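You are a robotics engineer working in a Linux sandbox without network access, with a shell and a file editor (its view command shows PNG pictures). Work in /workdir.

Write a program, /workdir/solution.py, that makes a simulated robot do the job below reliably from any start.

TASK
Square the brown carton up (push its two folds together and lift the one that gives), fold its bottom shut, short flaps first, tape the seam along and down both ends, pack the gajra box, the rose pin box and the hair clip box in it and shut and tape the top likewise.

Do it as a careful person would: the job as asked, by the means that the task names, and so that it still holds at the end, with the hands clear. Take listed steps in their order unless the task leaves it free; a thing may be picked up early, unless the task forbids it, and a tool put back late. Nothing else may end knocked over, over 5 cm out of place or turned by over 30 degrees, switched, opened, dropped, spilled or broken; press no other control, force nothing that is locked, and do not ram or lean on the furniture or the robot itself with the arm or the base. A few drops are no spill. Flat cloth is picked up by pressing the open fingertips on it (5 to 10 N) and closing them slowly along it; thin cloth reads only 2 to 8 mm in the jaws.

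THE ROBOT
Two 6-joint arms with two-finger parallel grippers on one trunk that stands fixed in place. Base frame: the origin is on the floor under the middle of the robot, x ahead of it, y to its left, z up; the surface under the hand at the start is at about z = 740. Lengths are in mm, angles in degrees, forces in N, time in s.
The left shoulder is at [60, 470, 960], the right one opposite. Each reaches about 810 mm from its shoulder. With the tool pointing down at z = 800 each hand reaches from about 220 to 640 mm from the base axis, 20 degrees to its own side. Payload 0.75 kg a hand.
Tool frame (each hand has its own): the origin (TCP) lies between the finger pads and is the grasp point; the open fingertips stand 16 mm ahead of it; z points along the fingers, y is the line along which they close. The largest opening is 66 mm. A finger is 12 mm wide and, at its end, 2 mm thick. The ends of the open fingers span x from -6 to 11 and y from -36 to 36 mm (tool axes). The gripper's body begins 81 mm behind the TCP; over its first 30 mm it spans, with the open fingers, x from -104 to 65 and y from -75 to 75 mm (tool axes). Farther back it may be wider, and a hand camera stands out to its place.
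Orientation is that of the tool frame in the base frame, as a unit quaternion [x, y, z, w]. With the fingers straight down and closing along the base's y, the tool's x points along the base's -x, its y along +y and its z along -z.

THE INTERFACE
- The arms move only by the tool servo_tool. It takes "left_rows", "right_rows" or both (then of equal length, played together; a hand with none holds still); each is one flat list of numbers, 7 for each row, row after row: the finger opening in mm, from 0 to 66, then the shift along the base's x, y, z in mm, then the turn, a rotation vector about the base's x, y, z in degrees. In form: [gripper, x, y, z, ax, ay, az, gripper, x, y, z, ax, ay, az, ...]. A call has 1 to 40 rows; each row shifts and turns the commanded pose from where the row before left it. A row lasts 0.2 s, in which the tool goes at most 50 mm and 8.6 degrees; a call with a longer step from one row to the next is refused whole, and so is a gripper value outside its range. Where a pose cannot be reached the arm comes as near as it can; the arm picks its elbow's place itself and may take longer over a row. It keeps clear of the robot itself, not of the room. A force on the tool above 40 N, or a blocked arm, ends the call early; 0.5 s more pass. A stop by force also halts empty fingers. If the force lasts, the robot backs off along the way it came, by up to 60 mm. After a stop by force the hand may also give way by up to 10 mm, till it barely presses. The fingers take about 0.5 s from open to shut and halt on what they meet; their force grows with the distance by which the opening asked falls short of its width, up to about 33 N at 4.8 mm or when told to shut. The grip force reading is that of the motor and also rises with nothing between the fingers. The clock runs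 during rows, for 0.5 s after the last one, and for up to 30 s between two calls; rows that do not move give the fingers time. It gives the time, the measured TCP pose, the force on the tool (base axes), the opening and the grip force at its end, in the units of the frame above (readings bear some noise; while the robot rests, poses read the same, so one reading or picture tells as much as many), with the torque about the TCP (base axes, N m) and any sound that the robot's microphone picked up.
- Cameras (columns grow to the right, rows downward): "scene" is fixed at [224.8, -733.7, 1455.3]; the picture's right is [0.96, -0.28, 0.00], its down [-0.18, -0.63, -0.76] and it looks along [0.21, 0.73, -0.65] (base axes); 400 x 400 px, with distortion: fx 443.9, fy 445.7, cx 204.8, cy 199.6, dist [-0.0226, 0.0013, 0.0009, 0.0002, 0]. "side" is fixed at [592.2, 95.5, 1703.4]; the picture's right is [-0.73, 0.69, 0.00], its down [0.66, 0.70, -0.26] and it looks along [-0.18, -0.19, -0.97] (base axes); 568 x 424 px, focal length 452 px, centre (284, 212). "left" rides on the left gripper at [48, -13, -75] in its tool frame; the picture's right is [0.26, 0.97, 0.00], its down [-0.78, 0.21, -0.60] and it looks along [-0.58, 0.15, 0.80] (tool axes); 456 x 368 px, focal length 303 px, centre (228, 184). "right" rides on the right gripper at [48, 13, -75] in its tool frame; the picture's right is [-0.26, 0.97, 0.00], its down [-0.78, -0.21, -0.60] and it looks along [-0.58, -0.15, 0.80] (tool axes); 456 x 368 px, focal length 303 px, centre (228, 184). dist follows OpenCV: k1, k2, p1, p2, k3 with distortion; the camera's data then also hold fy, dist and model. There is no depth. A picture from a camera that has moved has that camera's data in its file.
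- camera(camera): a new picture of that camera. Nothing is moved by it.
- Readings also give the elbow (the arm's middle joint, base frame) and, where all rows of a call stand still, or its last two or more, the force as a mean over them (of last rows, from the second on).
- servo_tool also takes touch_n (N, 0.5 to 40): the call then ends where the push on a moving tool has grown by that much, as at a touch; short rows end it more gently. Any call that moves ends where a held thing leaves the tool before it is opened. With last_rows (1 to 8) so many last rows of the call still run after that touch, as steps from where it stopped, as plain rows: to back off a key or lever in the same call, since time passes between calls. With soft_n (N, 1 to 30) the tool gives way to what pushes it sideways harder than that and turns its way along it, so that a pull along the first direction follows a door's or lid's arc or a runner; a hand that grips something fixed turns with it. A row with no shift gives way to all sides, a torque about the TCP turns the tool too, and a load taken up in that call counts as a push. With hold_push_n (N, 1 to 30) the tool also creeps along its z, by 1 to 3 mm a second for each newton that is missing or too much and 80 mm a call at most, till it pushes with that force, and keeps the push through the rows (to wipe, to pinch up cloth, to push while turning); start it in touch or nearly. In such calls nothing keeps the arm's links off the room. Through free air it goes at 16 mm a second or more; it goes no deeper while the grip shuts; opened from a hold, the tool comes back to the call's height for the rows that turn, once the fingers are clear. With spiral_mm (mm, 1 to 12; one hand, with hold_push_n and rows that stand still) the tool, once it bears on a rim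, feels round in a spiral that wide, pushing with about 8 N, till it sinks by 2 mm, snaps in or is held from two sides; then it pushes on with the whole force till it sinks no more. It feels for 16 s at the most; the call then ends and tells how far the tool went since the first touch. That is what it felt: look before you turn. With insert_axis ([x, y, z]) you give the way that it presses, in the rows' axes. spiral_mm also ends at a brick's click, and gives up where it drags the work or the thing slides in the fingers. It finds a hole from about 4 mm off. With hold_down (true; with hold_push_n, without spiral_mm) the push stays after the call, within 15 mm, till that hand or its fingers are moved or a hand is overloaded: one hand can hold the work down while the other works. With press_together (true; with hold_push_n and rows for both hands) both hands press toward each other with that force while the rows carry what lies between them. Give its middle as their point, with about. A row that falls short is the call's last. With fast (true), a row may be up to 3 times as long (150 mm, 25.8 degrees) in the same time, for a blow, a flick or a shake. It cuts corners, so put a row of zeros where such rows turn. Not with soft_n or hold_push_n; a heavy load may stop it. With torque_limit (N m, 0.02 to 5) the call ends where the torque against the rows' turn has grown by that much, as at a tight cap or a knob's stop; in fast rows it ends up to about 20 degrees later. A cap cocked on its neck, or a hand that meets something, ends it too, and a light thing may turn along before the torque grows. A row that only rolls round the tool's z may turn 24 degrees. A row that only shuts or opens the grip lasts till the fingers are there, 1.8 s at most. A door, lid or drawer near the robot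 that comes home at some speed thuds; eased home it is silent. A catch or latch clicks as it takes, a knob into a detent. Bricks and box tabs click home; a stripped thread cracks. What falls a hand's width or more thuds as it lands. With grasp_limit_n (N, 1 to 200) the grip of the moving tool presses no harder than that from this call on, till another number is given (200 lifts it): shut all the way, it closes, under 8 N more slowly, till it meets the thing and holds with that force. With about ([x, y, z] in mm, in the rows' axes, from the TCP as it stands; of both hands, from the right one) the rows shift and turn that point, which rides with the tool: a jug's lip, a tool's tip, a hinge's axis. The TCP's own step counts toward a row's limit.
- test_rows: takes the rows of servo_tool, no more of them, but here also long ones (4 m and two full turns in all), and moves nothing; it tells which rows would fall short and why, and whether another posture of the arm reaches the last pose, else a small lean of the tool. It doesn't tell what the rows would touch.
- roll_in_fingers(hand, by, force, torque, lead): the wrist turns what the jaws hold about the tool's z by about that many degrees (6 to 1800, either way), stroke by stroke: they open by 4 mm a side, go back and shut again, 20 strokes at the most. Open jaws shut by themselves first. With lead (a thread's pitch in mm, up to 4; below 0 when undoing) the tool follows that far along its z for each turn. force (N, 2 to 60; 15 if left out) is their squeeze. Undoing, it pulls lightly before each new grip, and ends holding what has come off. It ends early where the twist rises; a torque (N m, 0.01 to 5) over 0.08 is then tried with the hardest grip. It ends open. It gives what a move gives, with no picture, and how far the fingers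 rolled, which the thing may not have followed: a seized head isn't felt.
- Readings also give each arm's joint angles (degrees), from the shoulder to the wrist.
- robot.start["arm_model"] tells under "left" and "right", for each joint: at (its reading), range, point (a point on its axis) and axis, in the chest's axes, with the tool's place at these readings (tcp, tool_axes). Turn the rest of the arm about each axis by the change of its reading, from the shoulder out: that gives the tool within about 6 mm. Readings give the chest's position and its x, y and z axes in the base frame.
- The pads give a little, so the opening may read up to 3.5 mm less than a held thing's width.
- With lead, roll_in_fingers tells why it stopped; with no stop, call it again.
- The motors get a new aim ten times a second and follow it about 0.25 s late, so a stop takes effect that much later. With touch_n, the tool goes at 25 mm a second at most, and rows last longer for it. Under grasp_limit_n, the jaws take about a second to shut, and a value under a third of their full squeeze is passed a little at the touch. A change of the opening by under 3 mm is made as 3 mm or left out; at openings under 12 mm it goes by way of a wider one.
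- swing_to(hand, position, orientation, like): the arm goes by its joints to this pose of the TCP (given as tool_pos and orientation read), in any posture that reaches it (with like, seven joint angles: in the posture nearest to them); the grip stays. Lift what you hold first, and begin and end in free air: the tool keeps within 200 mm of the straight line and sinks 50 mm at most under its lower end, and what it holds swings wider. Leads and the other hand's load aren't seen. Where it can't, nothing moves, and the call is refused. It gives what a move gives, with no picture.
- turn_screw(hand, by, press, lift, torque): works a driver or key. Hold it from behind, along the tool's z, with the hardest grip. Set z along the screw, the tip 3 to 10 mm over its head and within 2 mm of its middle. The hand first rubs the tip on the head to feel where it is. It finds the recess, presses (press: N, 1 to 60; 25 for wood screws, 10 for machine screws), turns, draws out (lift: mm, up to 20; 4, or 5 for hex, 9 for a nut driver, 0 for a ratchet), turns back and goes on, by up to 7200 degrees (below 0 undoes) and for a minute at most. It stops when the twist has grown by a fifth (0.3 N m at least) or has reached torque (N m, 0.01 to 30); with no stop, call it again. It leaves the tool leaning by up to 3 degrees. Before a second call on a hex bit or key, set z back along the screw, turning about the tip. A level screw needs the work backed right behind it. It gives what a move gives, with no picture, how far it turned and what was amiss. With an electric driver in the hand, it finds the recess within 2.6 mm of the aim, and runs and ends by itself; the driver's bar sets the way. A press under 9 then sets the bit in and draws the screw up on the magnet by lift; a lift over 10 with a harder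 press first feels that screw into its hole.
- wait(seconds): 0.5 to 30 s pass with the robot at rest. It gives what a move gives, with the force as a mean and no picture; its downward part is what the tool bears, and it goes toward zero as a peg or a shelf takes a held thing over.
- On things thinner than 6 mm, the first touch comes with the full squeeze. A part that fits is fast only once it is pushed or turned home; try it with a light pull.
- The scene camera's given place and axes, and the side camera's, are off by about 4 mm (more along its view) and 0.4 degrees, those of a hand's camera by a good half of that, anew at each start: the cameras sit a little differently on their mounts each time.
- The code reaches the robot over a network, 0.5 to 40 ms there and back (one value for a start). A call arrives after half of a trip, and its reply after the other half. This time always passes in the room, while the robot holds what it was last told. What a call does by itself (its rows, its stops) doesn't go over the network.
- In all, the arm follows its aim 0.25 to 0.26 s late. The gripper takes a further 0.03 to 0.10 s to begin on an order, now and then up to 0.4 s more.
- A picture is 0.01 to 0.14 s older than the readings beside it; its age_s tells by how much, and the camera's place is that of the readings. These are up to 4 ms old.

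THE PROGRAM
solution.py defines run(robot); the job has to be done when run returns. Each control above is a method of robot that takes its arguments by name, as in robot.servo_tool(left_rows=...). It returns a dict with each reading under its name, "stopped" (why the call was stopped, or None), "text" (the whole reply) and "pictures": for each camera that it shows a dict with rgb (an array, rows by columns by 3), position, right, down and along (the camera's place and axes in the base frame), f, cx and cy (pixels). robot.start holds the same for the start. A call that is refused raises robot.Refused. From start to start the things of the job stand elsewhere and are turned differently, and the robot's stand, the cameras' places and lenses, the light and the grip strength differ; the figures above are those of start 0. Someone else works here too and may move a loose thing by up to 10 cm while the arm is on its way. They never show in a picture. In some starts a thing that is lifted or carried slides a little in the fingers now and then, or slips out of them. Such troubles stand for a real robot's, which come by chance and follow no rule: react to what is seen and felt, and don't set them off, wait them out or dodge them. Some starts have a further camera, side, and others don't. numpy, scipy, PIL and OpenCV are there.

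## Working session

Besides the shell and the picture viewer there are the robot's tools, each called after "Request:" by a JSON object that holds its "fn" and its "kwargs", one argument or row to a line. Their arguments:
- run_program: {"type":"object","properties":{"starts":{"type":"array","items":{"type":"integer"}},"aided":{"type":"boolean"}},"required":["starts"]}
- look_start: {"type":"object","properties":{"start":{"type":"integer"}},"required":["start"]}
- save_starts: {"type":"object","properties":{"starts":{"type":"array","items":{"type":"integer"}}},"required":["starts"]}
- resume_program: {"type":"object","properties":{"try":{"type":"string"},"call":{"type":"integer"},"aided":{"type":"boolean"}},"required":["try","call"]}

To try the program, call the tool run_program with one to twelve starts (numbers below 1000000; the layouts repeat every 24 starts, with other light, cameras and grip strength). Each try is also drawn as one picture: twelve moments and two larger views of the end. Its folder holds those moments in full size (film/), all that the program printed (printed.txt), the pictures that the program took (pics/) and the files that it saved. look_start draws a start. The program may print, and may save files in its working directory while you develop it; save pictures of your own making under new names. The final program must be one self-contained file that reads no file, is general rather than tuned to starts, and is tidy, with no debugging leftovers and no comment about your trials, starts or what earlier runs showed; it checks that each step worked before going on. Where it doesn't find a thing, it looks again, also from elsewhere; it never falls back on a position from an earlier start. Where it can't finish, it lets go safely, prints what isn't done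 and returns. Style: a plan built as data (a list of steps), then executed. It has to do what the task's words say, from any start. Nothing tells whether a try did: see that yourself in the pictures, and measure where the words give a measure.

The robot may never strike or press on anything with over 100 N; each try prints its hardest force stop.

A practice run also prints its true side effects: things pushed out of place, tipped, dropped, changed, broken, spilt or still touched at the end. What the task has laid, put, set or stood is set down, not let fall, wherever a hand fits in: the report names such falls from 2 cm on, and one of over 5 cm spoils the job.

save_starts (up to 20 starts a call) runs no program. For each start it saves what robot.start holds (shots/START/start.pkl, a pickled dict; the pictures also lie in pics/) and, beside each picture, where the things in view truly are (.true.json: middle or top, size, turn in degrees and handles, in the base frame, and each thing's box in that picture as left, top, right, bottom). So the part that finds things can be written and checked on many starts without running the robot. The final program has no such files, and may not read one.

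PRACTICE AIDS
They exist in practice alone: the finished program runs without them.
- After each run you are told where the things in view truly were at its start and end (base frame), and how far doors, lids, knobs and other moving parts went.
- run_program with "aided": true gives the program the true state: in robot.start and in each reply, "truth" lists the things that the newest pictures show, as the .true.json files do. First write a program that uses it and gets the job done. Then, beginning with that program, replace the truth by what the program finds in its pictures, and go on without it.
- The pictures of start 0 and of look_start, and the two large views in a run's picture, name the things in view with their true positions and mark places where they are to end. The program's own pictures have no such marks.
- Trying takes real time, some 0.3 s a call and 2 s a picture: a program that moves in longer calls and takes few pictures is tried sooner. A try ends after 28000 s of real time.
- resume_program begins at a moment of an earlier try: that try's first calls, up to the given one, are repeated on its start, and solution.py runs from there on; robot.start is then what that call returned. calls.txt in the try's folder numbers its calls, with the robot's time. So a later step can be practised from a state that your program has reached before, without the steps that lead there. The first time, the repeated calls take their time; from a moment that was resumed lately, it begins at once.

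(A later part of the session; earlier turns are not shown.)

```bash
cd /workdir; ls; cat core.py
```

```text
core.py
crop.py
dev.py
dry.py
dump.py
e1.py
e10.py
e10b.py
e11.py
e12.py
e12b.py
e13.py
e14.py
e15.py
e16.py
e17.py
e18.py
e19.py
e2.py
e20.py
e21.py
e22.py
e23.py
e24.py
e25.py
e26.py
e27.py
e28.py
e29.py
e3.py
e30.py
e31.py
e4.py
e5.py
e6.py
e7.py
e8.py
e9.py
f2.py
flap.py
fric.py
fric2.py
g2.py
gun.py
jl.py
last.sh
lay.py
lib0.py
log.txt
mk.sh
mont.py
pics
res.py
runs
sc2.py
sc3.py
sc4.py
sc5.py
sc6.py
scan.py
shots
sil.py
solution.py
start0
v
vis.py
import numpy as np
from scipy.spatial.transform import Rotation

# ---------------------------------------------------------------- geometry

X, Y, Z = np.eye(3)
HANDS = ("left", "right")
TABLE = 740.0


def vec(*values):
    return np.array(values, float)


def unit(v):
    return np.asarray(v, float) / np.linalg.norm(v)


def level(v):
    """The horizontal direction of a vector."""
    return unit(vec(v[0], v[1], 0))


def az(degrees):
    """The horizontal direction with this azimuth."""
    return vec(np.cos(np.radians(degrees)), np.sin(np.radians(degrees)), 0)


def azimuth(v):
    return np.degrees(np.arctan2(v[1], v[0]))


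def wrap(degrees, period=360):
    return (degrees + period / 2) % period - period / 2


def sin(degrees):
    return np.sin(np.radians(degrees))


def cos(degrees):
    return np.cos(np.radians(degrees))


def rmat(rotation_vector):
    return Rotation.from_rotvec(rotation_vector, degrees=True).as_matrix()


def rvec(R):
    return Rotation.from_matrix(R).as_rotvec(degrees=True)


def rot(axis, degrees):
    x, y, z = unit(axis)
    K = np.array([[0, -z, y], [z, 0, -x], [-y, x, 0]])
    return np.eye(3) + sin(degrees) * K + (1 - cos(degrees)) * K @ K


def slerp(A, B, t):
    return rmat(rvec(B @ A.T) * t) @ A


def tool(z, y):
    """The tool frame whose fingers point along z and close along y."""
    z = unit(z)
    y = unit(y - z * np.dot(y, z))
    return np.column_stack([np.cross(y, z), y, z])


def leaning(d, tilt):
    """Fingers side by side, tilted from straight down toward the direction d."""
    return tool(unit(d) * sin(tilt) - Z * cos(tilt), np.cross(Z, d))


DOWN = tool(-Z, Y)
HALF_TURN = rot(Z, 180)

# ---------------------------------------------------------------- the arms

SHOULDER = {"left": vec(60, 470, 960), "right": vec(60, -470, 960)}
MIRROR = {"left": -1, "right": 1}
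UPPER_ARM, FOREARM, HAND, TIP = vec(60, 0, 300), 300.0, 215.7, 16.0
FLANGE = np.array([[0, 0, 1], [0, 1, 0], [-1, 0, 0.0]])
STIFFNESS = vec(60, 250, 220, 30, 100, 30)  # N m per radian
FRICTION = vec(0.28, 0.57, 0.49, 0.11, 0.10, 0.27)  # degrees that a moving joint trails
SAG = vec(0, 1.0, 1.25, 7.0, 5.0, 0)  # degrees per metre of lever


def chain(hand, q):
    """Fingertip place, tool frame, and each joint's place and axis at joint angles q."""
    s = MIRROR[hand]
    waist = rot(Z, s * q[0])
    elbow = SHOULDER[hand] + waist @ rot(Y, q[1]) @ UPPER_ARM
    fore = waist @ rot(Y, q[1] + q[2] - 90) @ rot(X, s * q[3])
    wrist = elbow + fore[:, 0] * FOREARM
    R = fore @ rot(Y, q[4]) @ rot(X, s * q[5]) @ FLANGE
    places = np.array([SHOULDER[hand], SHOULDER[hand], elbow, wrist, wrist, wrist])
    axes = np.array([s * Z, waist[:, 1], waist[:, 1], s * fore[:, 0], fore[:, 1], s * R[:, 2]])
    return wrist + R[:, 2] * HAND, R, places, axes


def joints(hand, tip, R, near=None):
    """Joint angles for a fingertip pose, with the wrist bent down or else as near as may be to other angles.
    Beyond the reach they are those of the stretched arm."""
    s = MIRROR[hand]
    w = tip - R[:, 2] * HAND - SHOULDER[hand]
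    upper = np.linalg.norm(UPPER_ARM)
    d = min(np.linalg.norm(w), upper + FOREARM - 1)
    at_shoulder = np.degrees(np.arccos((upper**2 + d**2 - FOREARM**2) / (2 * upper * d)))
    at_elbow = np.degrees(np.arccos((upper**2 + FOREARM**2 - d**2) / (2 * upper * FOREARM)))
    crank = np.degrees(np.arctan2(UPPER_ARM[0], UPPER_ARM[2]))
    q2 = 90 - np.degrees(np.arctan2(w[2], np.hypot(w[0], w[1]))) - at_shoulder - crank
    q3 = 180 - at_elbow + crank
    M = (rot(Z, azimuth(w)) @ rot(Y, q2 + q3 - 90)).T @ R @ FLANGE.T
    q4, q6 = np.degrees(np.arctan2([M[1, 0], M[0, 1]], [-M[2, 0], M[0, 2]]))
    q = vec(s * azimuth(w), q2, q3, s * q4, np.degrees(np.arccos(np.clip(M[0, 0], -1, 1))), s * q6)
    if near is None:
        return q
    both = [near + wrap(p - near) for p in (q, q * vec(1, 1, 1, 1, -1, 1) + vec(0, 0, 0, 180, 0, 180))]
    return min(both, key=lambda p: np.abs(p - near).sum())


def margin(hand, ways, near=None):
    """How far, roughly in degrees, a path stays from the arm's limits (below 0: beyond them)."""
    least = np.inf
    for a, b in zip([ways[0]] + ways, ways):
        count = 1 + int(max(np.linalg.norm(b.tip - a.tip) / 40, np.linalg.norm(rvec(b.R @ a.R.T)) / 15))
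        for t in np.arange(1, count + 1) / count:
            tip, R = a.tip + (b.tip - a.tip) * t, slerp(a.R, b.R, t)
            q = near = joints(hand, tip, R, near)
            reach = np.linalg.norm(tip - R[:, 2] * HAND - SHOULDER[hand])
            least = min(least, (597 - reach) / 2, 68 - q[1], 150 - q[2], 168 - abs(q[3]),
                        116 - q[4], q[4] + 98, abs(q[4]) - 12, 171 - abs(q[5]))
    return least


def give(hand, q, push):
    """Degrees by which the joints yield to the arm's weight and to the hand's push."""
    tip, R, places, axes = chain(hand, q)

    def lever(point, force):
        return np.sum(np.cross(point - places, force) * axes, axis=1) / 1000

    elbow, wrist = places[2], places[3]
    weight = (lever(wrist + R[:, 2] * 80, -Z) + lever((elbow + wrist) / 2, -Z) * vec(0, 1, 1, 0, 0, 0)
              + lever(elbow, -Z) * vec(0, 1.5, 0, 0, 0, 0))
    return SAG * weight - np.degrees(lever(tip, push) / STIFFNESS)


class Way:
    """A waypoint: fingertip place, tool frame, opening (None keeps it) and the hand's push."""

    def __init__(self, tip, R, grip=None, push=(0, 0, 0)):
        self.tip, self.R, self.grip, self.push = np.asarray(tip, float), R, grip, np.asarray(push, float)

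    def shifted(self, by, grip=None, push=(0, 0, 0)):
        return Way(self.tip + by, self.R, grip, push)


class Trouble(Exception):
    """A step did not work."""


class Rig:
    """Moves the fingertips along waypoints, making up for the joints' sag and friction."""

    def __init__(self, robot):
        self.robot = robot
        self.reading = robot.start
        self.sent, self.goal, self.q, self.aim, self.slack = {}, {}, {}, {}, {}
        self.relaxed = set()
        for hand in HANDS:
            self.restart(hand, 66.0)
            self.sent[hand] = (vec(*self.reading[hand + "_tool_pos"]) + Z * 8, DOWN)

    def note(self, reply):
        self.reading = reply
        return reply

    def pose(self, hand):
        R = Rotation.from_quat(self.reading[hand + "_orientation"]).as_matrix()
        return vec(*self.reading[hand + "_tool_pos"]) + R[:, 2] * TIP, R

    def force(self, hand):
        return vec(*self.reading.get(hand + "_mean force", self.reading[hand + "_ft_force"]))

    def width(self, hand):
        return self.reading[hand + "_grip_width"]

    def restart(self, hand, grip):
        """After a stop the robot takes the measured pose as its command."""
        self.goal[hand] = Way(*self.pose(hand), grip)
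        q = self.q[hand] = joints(hand, *self.pose(hand), np.delete(vec(*self.reading[hand + "_joint angles"]), 2))
        self.aim[hand], self.slack[hand] = q - give(hand, q, np.zeros(3)), np.zeros(6)
        self.sent[hand] = self.command(hand, self.goal[hand])

    def command(self, hand, way):
        """The TCP pose to ask for so that the hand gets to this waypoint."""
        q = self.q[hand] = joints(hand, way.tip, way.R, self.q[hand])
        aim = q - give(hand, q, way.push)
        self.slack[hand] = np.clip(self.slack[hand] + (aim - self.aim[hand]) / 0.4, -1, 1)
        self.aim[hand] = aim
        tip, R = chain(hand, aim + FRICTION * self.slack[hand] * (abs(q[4]) > 8))[:2]
        return tip - R[:, 2] * TIP, R

    def rows(self, paths, step, turn):
        rows = {hand: [] for hand in paths}
        for i in range(max(map(len, paths.values()))):
            ends = {hand: path[min(i, len(path) - 1)] for hand, path in paths.items()}
            starts = dict(self.goal)
            count = 1 + int(max(max(np.linalg.norm(end.tip - starts[hand].tip) / step,
                                    np.linalg.norm(rvec(end.R @ starts[hand].R.T)) / turn)
                                for hand, end in ends.items()) - 1e-6)
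            for t in np.arange(1, count + 1) / count:
                steps = {}
                for hand, b in ends.items():
                    a = starts[hand]
                    self.goal[hand] = Way(a.tip + (b.tip - a.tip) * t, slerp(a.R, b.R, t),
                                          a.grip if b.grip is None else b.grip, a.push + (b.push - a.push) * t)
                    p, R = self.command(hand, self.goal[hand])
                    steps[hand] = np.r_[p - self.sent[hand][0], rvec(R @ self.sent[hand][1].T)]
                    self.sent[hand] = (p, R)
                parts = 1 + int(max(max(np.linalg.norm(s[:3]) / 48, np.linalg.norm(s[3:]) / 8.3) for s in steps.values()))
                for hand, s in steps.items():
                    rows[hand] += [[self.goal[hand].grip, *(s / parts)]] * parts
        return rows

    def move(self, step=30, turn=6, rest=0, free=False, options=None, **paths):
        """Plays each hand's waypoints, together; a free move also corrects what the model missed.
        Returns whether it ran to its end."""
        paths = {hand: path if isinstance(path, list) else [path] for hand, path in paths.items()}
        moving = list(paths)
        paths = {**{hand: [self.goal[hand]] for hand in self.relaxed}, **paths}
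        self.relaxed = set()
        rows = self.rows(paths, step, turn)
        for hand in paths:
            rows[hand] += [[self.goal[hand].grip, 0, 0, 0, 0, 0, 0]] * rest
        for first in range(0, len(rows[hand]), 40):
            calls = {hand + "_rows": [float(x) for row in rows[hand][first:first + 40] for x in row] for hand in paths}
            reply = self.note(self.robot.servo_tool(**calls, **(options or {})))
            if reply["stopped"] or any("out of reach" in key for key in reply):
                for hand in HANDS:
                    goal = self.goal[hand]
                    self.restart(hand, goal.grip)
                    if hand not in moving:
                        self.goal[hand] = goal
                        self.relaxed.add(hand)
                return False
        for hand in moving if free else ():
            (tip, R), goal, (p, S) = self.pose(hand), self.goal[hand], self.sent[hand]
            miss = tip - R[:, 2] * TIP - goal.tip + goal.R[:, 2] * TIP
            self.sent[hand] = (p + miss * free, S @ slerp(np.eye(3), goal.R.T @ R, free))
        return True

    def swing(self, hand, way, q):
        """Goes by the joints to a waypoint, in the posture nearest to the angles q."""
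        first, last = self.q[hand], joints(hand, way.tip, way.R, q)
        count = 1 + int(np.abs((last - first) / vec(40, 40, 40, 90, 60, 120)).max())
        for t in np.arange(1, count + 1) / count:
            self.q[hand] = first + (last - first) * t
            goal = Way(*chain(hand, self.q[hand])[:2], self.goal[hand].grip, way.push)
            p, R = self.command(hand, goal)
            self.note(self.robot.swing_to(hand=hand, position=p.tolist(), like=np.insert(self.q[hand], 2, 0).tolist(),
                                          orientation=Rotation.from_matrix(R).as_quat().tolist()))
            self.sent[hand], self.goal[hand] = (p, R), goal

    def shift(self, hand, by, grip=None, **how):
        return self.move(**{hand: self.goal[hand].shifted(by, grip)}, **how)

    def grip(self, hand, opening, rest=3):
        goal = self.goal[hand]
        return self.move(**{hand: goal.shifted(0, opening, goal.push)}, rest=rest)


def best_roll(hand, build, R):
    """Of the two rolls that grip alike, the one whose waypoints build(roll) stay farther from the limits."""
    def score(roll):
        ways = build(roll)
        return margin(hand, ways) - max(abs(joints(hand, w.tip, w.R)[5]) for w in ways) / 20
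    return max((R, R @ HALF_TURN), key=score)
```

```bash
cd /workdir; cat dev.py; cat f2.py; cat g2.py
```

```text
import pickle, builtins
np.set_printoptions(precision=1,suppress=True,linewidth=200)
_LOG=open('log.txt','a')
def print(*a,**k): builtins.print(*a,file=_LOG,flush=True,**k)
STATE=globals().get('STATE')
class Dev(Rig):
    def __init__(s,robot):
        s.T=dict(globals().get('T0',{})); s.log=[]; s.memo={}; Rig.__init__(s,robot); s.note(robot.start)
        if robot.start['time_s']>0:
            if STATE:
                st=pickle.loads(STATE); s.sent,s.aim,s.slack,s.memo=st['sent'],st['aim'],st['slack'],st['memo']; s.goal={h:Way(*v) for h,v in st['goal'].items()}
            else:
                for h in HANDS: s.sent[h]=(s.sent[h][0],s.pose(h)[1]); s.goal[h].grip=0. if s.width(h)<5 else s.width(h)
    def note(s,r):
        if 'left_tool_pos' in r: s.reading=r
        for t in r.get('truth',[]): s.T[t['name']]=t
        for k in r:
            if 'out of reach' in k: print('   SHORT',k[:5],r[k][:110])
        if r.get('heard'): print('   HEARD',r['heard'])
        if r.get('stopped'): print('   STOPPED',r['stopped'][:110])
        return r
    def move(s,**kw):
        for h in HANDS:
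            if h in kw:
                ws=kw[h] if isinstance(kw[h],list) else [kw[h]]; mg=margin(h,[s.goal[h]]+ws,s.q[h])
                if mg<0: print('   margin',h,ws[-1].tip.round(),s.q[h].round(),'->',joints(h,ws[-1].tip,ws[-1].R,s.q[h]).round(),round(mg))
        ok=Rig.move(s,**kw); s.save(); return ok
    def swing(s,*a): Rig.swing(s,*a); s.save()
    def save(s):
        st=pickle.dumps(dict(sent=s.sent,aim=s.aim,slack=s.slack,memo=s.memo,goal={h:(w.tip,w.R,w.grip,w.push) for h,w in s.goal.items()}))
        s.log.append((st,{k:v for k,v in s.reading.items() if k not in('text','pictures','arm_model')},dict(s.T))); pickle.dump(s.log,open('data.pkl','wb'))
    def cam(s,*cs): return [s.note(s.robot.camera(camera=c))['pictures'][c] for c in cs]
    def show(s,tag='',hands=HANDS):
        o=f"[{s.reading['time_s']:.0f}] {tag}:"
        for h in hands:
            p,R=s.pose(h); o+=f" {h[0].upper()}{p.round().astype(int)} e{(p-s.goal[h].tip).round().astype(int)} F{s.force(h).round().astype(int)} g{s.width(h):.0f}"
        for n,t in sorted(s.T.items()):
            if 'now' in t and abs(t['now'])>=2.5 and 'carton' in n and 'back wall' not in n and 'right wall' not in n: o+=' '+''.join(w[0] for w in n.split()[2:]).upper()[:2]+f"={t['now']:.0f}"
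        t=s.T.get('brown carton')
        if t: o+=f" root{[int(c) for c in t['centre']]} {t['yaw']:.0f}/{t['tilt']}"
        print(o.replace('[ ','[').replace('  ',' ').replace('  ',' '))
def stand(b):
    t=b.T['brown carton']; e=az(t['yaw']+180); w=b.T['brown carton left wall']; a=w['now']; f=vec(*t['centre']); f[2]=740
    n=np.cross(e,Z); n*=np.sign(np.dot(vec(*w['centre'])-f,n)); s=-e*cos(a)+n*sin(a)
    return f+n*1.75+s*70,e,s,a
def hinge(b,name,end='bottom'):
    t=b.T[f'brown carton {name} {end} flap']; H=vec(*t['pivot']); o=np.cross(vec(*t['axis']),Z); m=stand(b)[0]; return H,level(o)*np.sign(o@(H-m))

def fork(b,h,H,o,depth=30,xs=(24,)):
    R=best_roll(h,lambda R:[Way(H,R)],tool(-Z,o)); H=H-R[:,0]*15
    b.move(**{h:[Way(H-o*11+Z*85,R,52),Way(H-o*11+Z*55,R,52)]},free=.7,rest=1)
    b.move(**{h:Way(H-o*11-Z*depth,R,52)},step=8,rest=1); b.show('forked',[h])
    for x in xs:
        b.move(**{h:Way(H-o*(x-3.5)/2-Z*depth,R,x+3.5)},rest=4); b.show(f'squeezed {x}',[h])
        b.move(**{h:Way(H-o*11-Z*depth,R,52)},rest=2); b.move(**{h:Way(H-o*11+Z*55,R,52)},step=12,rest=1); b.show('out',[h])
        if x!=xs[-1]: b.move(**{h:Way(H-o*11-Z*depth,R,52)},step=8,rest=1)
    b.shift(h,Z*40)
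def shortfold(b,h,H0,o,r0=42,lat=22,top=56,dz=5):
    ax=np.cross(o,Z)
    def fp(R0,A,r,T,w,g=None):
        K=rot(ax,A); Kt=rot(ax,T); f=min(A/30,1); return Way(H0-R0[:,0]*lat+K@(Z*r+o*3.5)-Kt@o*w/2-Z*dz*f,Kt@R0,w if g is None else g,-Z*4*f)
    S=([(A,r0,A,3.5,0) for A in (15,30,45)],[(top,r0,top,3.5,0)],[(top+2,r0,top-2,14),(top+5,r0,top-5,18),(top+8,r0,top-12,26)],[(top+11,r0-1,top-20,34),(top+14,r0-2,top-28,46)],[(90,37,25,46),(100,35,10,46)],[(110,35,0,46),(120,38,0,46),(130,44,0,46)])
    R=best_roll(h,lambda R:[fp(R,*a) for st in S for a in st],tool(-Z,o)); w=fp(R,0,r0,0,3.5,55)
    b.move(**{h:[w.shifted(Z*75,55),w.shifted(Z*50)]},free=.7,rest=1); b.move(**{h:w},step=12); b.grip(h,0); b.show('pinch',[h])
    for st in S:
        b.move(**{h:[fp(R,*a) for a in st]},step=4,turn=4,rest=1); b.show(f'fold {st[-1][0]}',[h])
        if st is S[1]: b.cam('side','scene')
    b.move(**{h:[fp(R,*a).shifted(0,46) for a in [(90,36,0,46),(50,75,0,46),(20,115,0,46)]]},step=10); b.show('off',[h])
def pushflap(b,h,H,o,tilt,grip=30,r=50,end=93,F=5,stages=((0,),(15,30),(45,60),(75,))):
    R=leaning(-o,tilt)
    def fp(A,F=0,off=0):
        n=o*cos(A)+Z*sin(A); return Way(H+r*(Z*cos(A)-o*sin(A))+(7+off)*n,R,grip,-n*F)
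    b.move(**{h:[fp(0,0,50).shifted(Z*50,grip),fp(0,0,25)]},free=.7,rest=1)
    for AA in (*stages,(end,)):
        b.move(**{h:[fp(A,F) for A in AA]},step=6,rest=2); b.show(f'push {AA[-1]}')
def carry(b,H,o,m1,o1):
    turn=wrap(azimuth(o1)-azimuth(o))
    def ways(R):
        w=Way(H+o*1.75+Z*25,R,0); return [w,w.shifted(Z*15),Way(m1+o1*71.75+Z*40,rot(Z,turn)@R,0),Way(m1+o1*71.75+Z*23,rot(Z,turn)@R,0)]
    W=ways(best_roll('right',ways,tool(-Z,o))); w=W[0]
    b.move(right=[b.goal['right'].shifted(Z*20),w.shifted(Z*90,45),w.shifted(Z*65,45)],free=.7,rest=1); b.move(right=w.shifted(0,45),step=12); b.grip('right',0)
    b.move(right=W[1:],step=15,rest=1); b.grip('right',45); b.shift('right',Z*80,step=15,rest=1); b.show('carried',['right'])
def longflaps(b,m,t,o,beta=60):
    H=m+o*70; ax=np.cross(o,Z); R=tool(-Z*cos(beta)-t*sin(beta),o); R=R if R[2,0]<0 else R@HALF_TURN
    def sp(A,g=0,back=0):
        K=rot(ax,A); return Way(H+K@(t*62+Z*32+o*1.75-R[:,2]*back)-Z*3*min(A/30,1),K@R,g,-Z*3*min(A/30,1))
    P=Way(m-o*10-Z*20,leaning(o,15)@HALF_TURN,66); up=-P.R[:,2]
    b.move(right=[P.shifted(up*130,66),P.shifted(up*100,66)],left=[sp(0,40,110).shifted(Z*30,40),sp(0,40,65)],free=.7,rest=1); b.cam('side')
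    b.move(right=P,left=sp(0,40),step=10,rest=1); b.grip('left',0); b.show('pinched')
    for AA in((10,20),(30,40),(50,)):
        b.move(left=[sp(A) for A in AA],step=5,turn=4,rest=1); b.show(f'turn {AA[-1]}')
    b.cam('side')
    b.move(right=P.shifted(up*130,66),step=12); b.show('presser out')
    b.move(left=[sp(A) for A in(60,70,78)],step=5,turn=4,rest=1); b.show('turn 78'); b.cam('side')
    b.shift('right',-o*100+Z*10)
    pushflap(b,'right',m-o*70+t*10,-o,35,stages=((0,15,30),(45,60,75))); b.cam('side')
    b.move(left=[sp(A) for A in(65,50)]+[sp(48,22)],step=5,turn=5,rest=2); b.move(left=sp(48,22,70),step=12); b.show('left out')
    g=b.goal['right']; b.move(right=[g.shifted(Z*50-o*40),g.shifted(Z*90-o*140)],step=15,rest=1); b.show('both off'); b.cam('side')
def straddle(b,m,t,s=20,tilt=25):
    R=leaning(-t,tilt); p=m+t*s+Z*4
    b.move(left=[b.goal['left'].shifted(Z*70),Way(p+Z*110,R,66),Way(p+Z*75,R,66)],free=.7,rest=1)
    for dz,F in((30,4),(12,8),(0,12),(0,18)):
        b.move(left=Way(p+Z*dz,R,66,-Z*F),step=6,rest=2); b.show(f'straddle {dz}',['left'])
def frame(b,z=902):
    m=stand(b)[0]; m[2]=z; o=hinge(b,'back')[1]; return m,np.cross(Z,o),o
from scipy.optimize import least_squares
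def gunG(t,phi):
    gx=-Z*cos(phi)-t*sin(phi); gz=np.cross(Z,t); return np.column_stack([gx,np.cross(gz,gx),gz])
def takegun(b):
    T=b.T['red tape gun']; G=rot(Z,T['yaw']); p=vec(*T['centre'])+G@vec(-62,-18,0); p[2]=747; w=Way(p,G@DOWN,55)
    b.move(right=[w.shifted(Z*200,55),w.shifted(Z*60,55)],free=.8,rest=1); b.move(right=w,step=10,rest=1); b.grip('right',0,5); b.show('gripped',['right'])
    b.move(right=w.shifted(Z*110,push=Z*3.3),step=10,rest=3); b.show('lifted',['right'])
def truegun(b):
    T=b.T['red tape gun']; c=vec(*T['centre']); d=c-vec(*T['handles'][0]); G0=b.pose('right')[1]@DOWN; G0=G0 if G0[:,0]@d>0 else b.pose('right')[1]@HALF_TURN@DOWN
    def f(w):
        G=rmat(w)@G0; return np.r_[G@vec(93.7,17.8,0)-d,(np.degrees(np.arccos(G[2,2]))-T['tilt'])*1.5,0.3*np.dot(w,G0[:,0])]
    G=rmat(least_squares(f,vec(0,0,0)).x)@G0
    return c+G@vec(141.5,-50.5,0),G
def heldupdate(b):
    r,G=truegun(b); p,R=b.pose('right'); b.memo['held']=(G.T@(p-r),G.T@R); print('   held',b.memo['held'][0],rvec(G.T@R@DOWN))
def gw(b,roller,t,phi,F=(0,0,0)):
    G=gunG(t,phi); off,rel=b.memo['held']; return Way(roller+G@off,G@rel,0,vec(*F)+Z*3.3)
def gshow(b,tag):
    r,G=truegun(b); m,t,o=frame(b,b.memo.get('zh',902)); d=r-m; R=b.pose('right')[1]
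    fl=' '.join(f"{b.T[f'brown carton {n} {b.memo.get(chr(101),chr(98)+chr(111)+chr(116)+chr(116)+chr(111)+chr(109))} flap']['now']:.0f}" for n in('back','front'))
    print(f"[{b.reading['time_s']:.0f}] {tag} s,y,z {vec(d@t,d@o,d[2]-3.5).round()} phi {np.degrees(np.arctan2(-G[:,0]@t,-G[2,0])):.0f} gz {vec(G[:,2]@t,G[2,2]).__mul__(57).round()} slip {rvec((G.T@R@b.memo['held'][1].T).T).round()} F {b.force('right').round()} FL {b.force('left').round()} flaps {fl} m {m[:2].round()} {azimuth(t):.0f}",b.reading.get('sound',''))
def gunflat(b,c,G,gx,z,pitch,g):
    p=c+G@vec(gx,-18,0); p[2]=z; return Way(p,G@rot(Y,-pitch)@DOWN,g)
def inhand(b,tag):
    r,G=truegun(b); p,R=b.pose('right'); q=G.T@(p-r)+vec(141.5,-50.5,769); print(f"   {tag}: tip gx,gy,z {q.round()} rel {rvec(G.T@R@DOWN).round()} w {b.width('right'):.1f} roller z {r[2]:.0f} F {b.force('right').round()}"); b.memo['held']=(G.T@(p-r),G.T@R)
def putgun(b,c,G):
    off,rel=b.memo['held']; r=c+G@vec(141.5,-50.5,0); r[2]=769; w=Way(r+G@off,G@rel,0,Z*3.3)
    b.move(right=[w.shifted(Z*120,0,Z*3.3),w.shifted(Z*40,0,Z*3.3)],step=25,turn=5,free=.8,rest=1); b.move(right=w.shifted(-Z*2),step=8,rest=2); b.grip('right',50); b.move(right=w.shifted(-w.R[:,2]*40+Z*50,50),step=15,rest=1); b.cam('side')
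    T=b.T['red tape gun']; print('   put',T['centre'],T['yaw'],T['tilt'])
def lookat(b,h,target,pos,tag=''):
    """point the hand camera"""
    al=vec(-.58,.15*(1 if h=='left' else -1),.8); d=unit(target-pos); best=None
    for roll in range(0,360,10):
        R=rot(d,roll)@rot(np.cross(al,d),np.degrees(np.arccos(unit(al)@d))); w=Way(pos-R@vec(48,13*MIRROR[h],-91),R,66); mg=margin(h,[w])
        sc=min(mg,15)-np.abs(joints(h,w.tip,w.R)-b.q[h]).sum()/50-100*(w.tip[2]<770)
        if best is None or sc>best[0]: best=(sc,w)
    return best[1]
```

```bash
cd /workdir; for f in e2.py e8.py e12.py e13.py; do echo "#### $f"; cat $f; done
```

```text
#### e2.py
def frontframe(b):
    t=b.T['brown carton front bottom flap']; u=V(*t['axis']); u=u*np.sign(u[1]); u[2]=0; u=unit(u); v=np.cross(u,Z)
    c=V(*t['pivot'])+v*45.5; c[2]=740
    return c,u,v
def run(robot):
    b=Bot(robot); b.cam('side'); c,u,v=frontframe(b); print(c,u,v,b.T['brown carton front bottom flap'])
    RR=rot(v,5)@tool(-Z,-v); RL=rot(u,-47)@tool(-Z,u)
    L=c+u*35-v*106+Z*4
    b.by('left',u*10+Z*80)
    print(ik('left',*PT('left',L,RL)[:2]))
    b.play({'left':[PT('left',L+u*130-v*60+Z*100,RL,66),PT('left',L-v*30+Z*50,RL,66),PT('left',L+Z*15,RL,66)]},still=2); b.show('at')
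    b.play({'left':[PT('left',L,RL,66,-Z*10)]},step=5,still=2); b.show('pin')
    def wp(a,r=120): return c+u*(-100-r*np.cos(np.radians(a))-9*np.sin(np.radians(a)))+Z*(3+r*np.sin(np.radians(a))-4*np.cos(np.radians(a)))
    def arc(*A,n=2):
        for a in A:
            b.play({'right':[PT('right',wp(a)-u*max(0,(111-a)*.35),RR,30)]},step=8,still=n); b.show(f'arc {a}'); b.carton()
    arc(60,80,100,115,125,135); b.cam('side')
    arc(120,100,85,70)
    arc(100,125,145); b.cam('side')
    arc(125,105,90,75)
    b.cam('side','scene')
#### e8.py
def run(robot):
    b=Bot(robot); b.cam('side'); c,u,v=frontframe(b)
    t=b.T['brown carton back bottom flap']; m=V(*t['centre']); edge=m-v*35
    R=tool(v,Z)
    if ik('right',edge,R)[5]**2>ik('right',edge,tool(v,-Z))[5]**2: R=tool(v,-Z)
    print(ik('right',edge-v*40,R),ik('right',edge+v*60,R))
    b.by('left',u*20+Z*150); b.go('left',V(350,200,950),DOWN)
    b.by('right',-u*10+Z*60,g=50)
    b.play({'right':[PT('right',edge-v*50-u*100+Z*60,slerp(b.cmd['right'][1],R,.5)),PT('right',edge-v*30,R)]},still=3); b.show('front'); print(b.q('right'))
    e=b.cmd['right'][0]-b.pose('right')[0]; b.by('right',e*[0,0,1]); b.cam('right')
    b.by('right',v*108,step=10,still=2); b.show('in'); b.carton()
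    b.grip('right',0); b.show('pinch'); b.carton()
    P=edge+v*78; R1=rot(Z,-35)@rot(Y,90)@rot(Z,-np.degrees(np.arctan2(v[1],v[0])))@R; P1=V(410,-70,893)
    Pm=V(400,-170,960)
    b.play({'right':[PT('right',P+Z*30,R)]},step=10,still=2); b.show('lift'); b.cam('side'); b.carton()
    b.play({'right':[PT('right',Pm,slerp(R,R1,.4)),PT('right',Pm+V(0,40,0),slerp(R,R1,.7)),PT('right',P1+Z*40,R1)]},step=12,turn=4,still=3); b.show('hang'); b.cam('side','scene'); b.carton()
    b.play({'right':[PT('right',P1-Z*2,R1)]},step=5,still=3); b.show('down'); b.carton()
    b.grip('right',40); b.carton(); b.by('right',Z*100-Y*5,step=12); b.go('right',V(330,-300,1000)); b.cam('side','scene'); b.carton()
#### e12.py
def run(robot):
    b=Bot(robot); b.cam('side'); c,u,v=frontframe(b)
    t=b.T['brown carton back bottom flap']; m=V(*t['centre']); edge=m-v*35
    R=tool(v,Z)
    if ik('right',edge,R)[5]**2>ik('right',edge,tool(v,-Z))[5]**2: R=tool(v,-Z)
    b.by('left',u*20+Z*150); b.go('left',V(350,250,950),DOWN)
    b.by('right',-u*10+Z*60,g=50)
    b.play({'right':[PT('right',edge-v*50-u*100+Z*60,slerp(b.cmd['right'][1],R,.5)),PT('right',edge-v*20,R)]},still=3)
    e=b.cmd['right'][0]-b.pose('right')[0]; b.by('right',e*[0,0,1])
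    b.by('right',v*98,step=10,still=2)
    b.grip('right',0); b.carton()
    P=edge+v*78; R1=rot(Y,90)@rot(Z,-np.degrees(np.arctan2(v[1],v[0])))@R; P1=V(420,-75,893)
    Pm=V(420,-190,960)
    b.play({'right':[PT('right',P+Z*30,R)]},step=10,still=2)
    b.play({'right':[PT('right',Pm,slerp(R,R1,.4)),PT('right',Pm+V(0,40,0),slerp(R,R1,.7)),PT('right',Pm+V(0,60,-20),R1),PT('right',P1+Z*40,rot(Z,50)@R1)]},step=12,turn=4,still=3); b.show('hang'); b.carton()
    R1=rot(Z,50)@R1
    b.play({'right':[PT('right',P1+Z*2,R1)]},step=5,still=3); b.show('down'); b.carton()
    b.grip('right',40); b.carton(); b.by('right',Z*100-Y*45,step=12); b.go('right',V(330,-300,1000)); b.cam('side','scene'); b.carton()
    m,e,s,a=stand(b); print(m,e,s,a)
    if e[0]>-.5 or s[1]<0: m,e,s=V(360,-110,740),az(140),az(31)
    o=np.cross(s,Z); o*=np.sign(o@e)
    pinchfold(b,'right',m-e*100+o*100,-o,100,158,[10,20,30,40,50,60]); b.cam('side')
#### e13.py
def run(robot):
    b=Bot(robot); b.cam('side'); R0=tool(-Z,az(50)*np.sign(b.pose('right')[1][:,1]@az(50))); b.nB=50; b.g['right']=0
    b.cmd['right']=(V(420,-75,911),R0) if 0 else b.cmd['right']
    m=V(365,-90,897)
    def hinge(name,d):
        t=b.T['brown carton back wall']; nB=az(b.nB); e=rot(Z,90)@nB; c=V(*t['centre']); c[2]=898
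        return c-nB*(1.75+d)+e*(100 if name=='left' else -100)
    holdat(b,m+az(0)*72,0,R0,50); b.cam('side'); print(b.T['brown carton back wall'],b.pose('right')[0])
    push(b,'left',hinge('left',45),az(90))
    holdat(b,m+az(-180)*72,-180,R0,50); b.cam('side'); print(b.T['brown carton back wall'],b.pose('right')[0])
    push(b,'left',hinge('right',50),az(90),pre=20)
    holdat(b,m+az(-105)*72,-105,R0,50); b.cam('side'); print(b.T['brown carton back wall'],b.pose('right')[0])
    c=V(*b.T['brown carton back wall']['centre']); c[2]=902
    push(b,'left',c+az(75)*141.75,az(75),pre=20,end=96,F=6); b.cam('side','scene')
```

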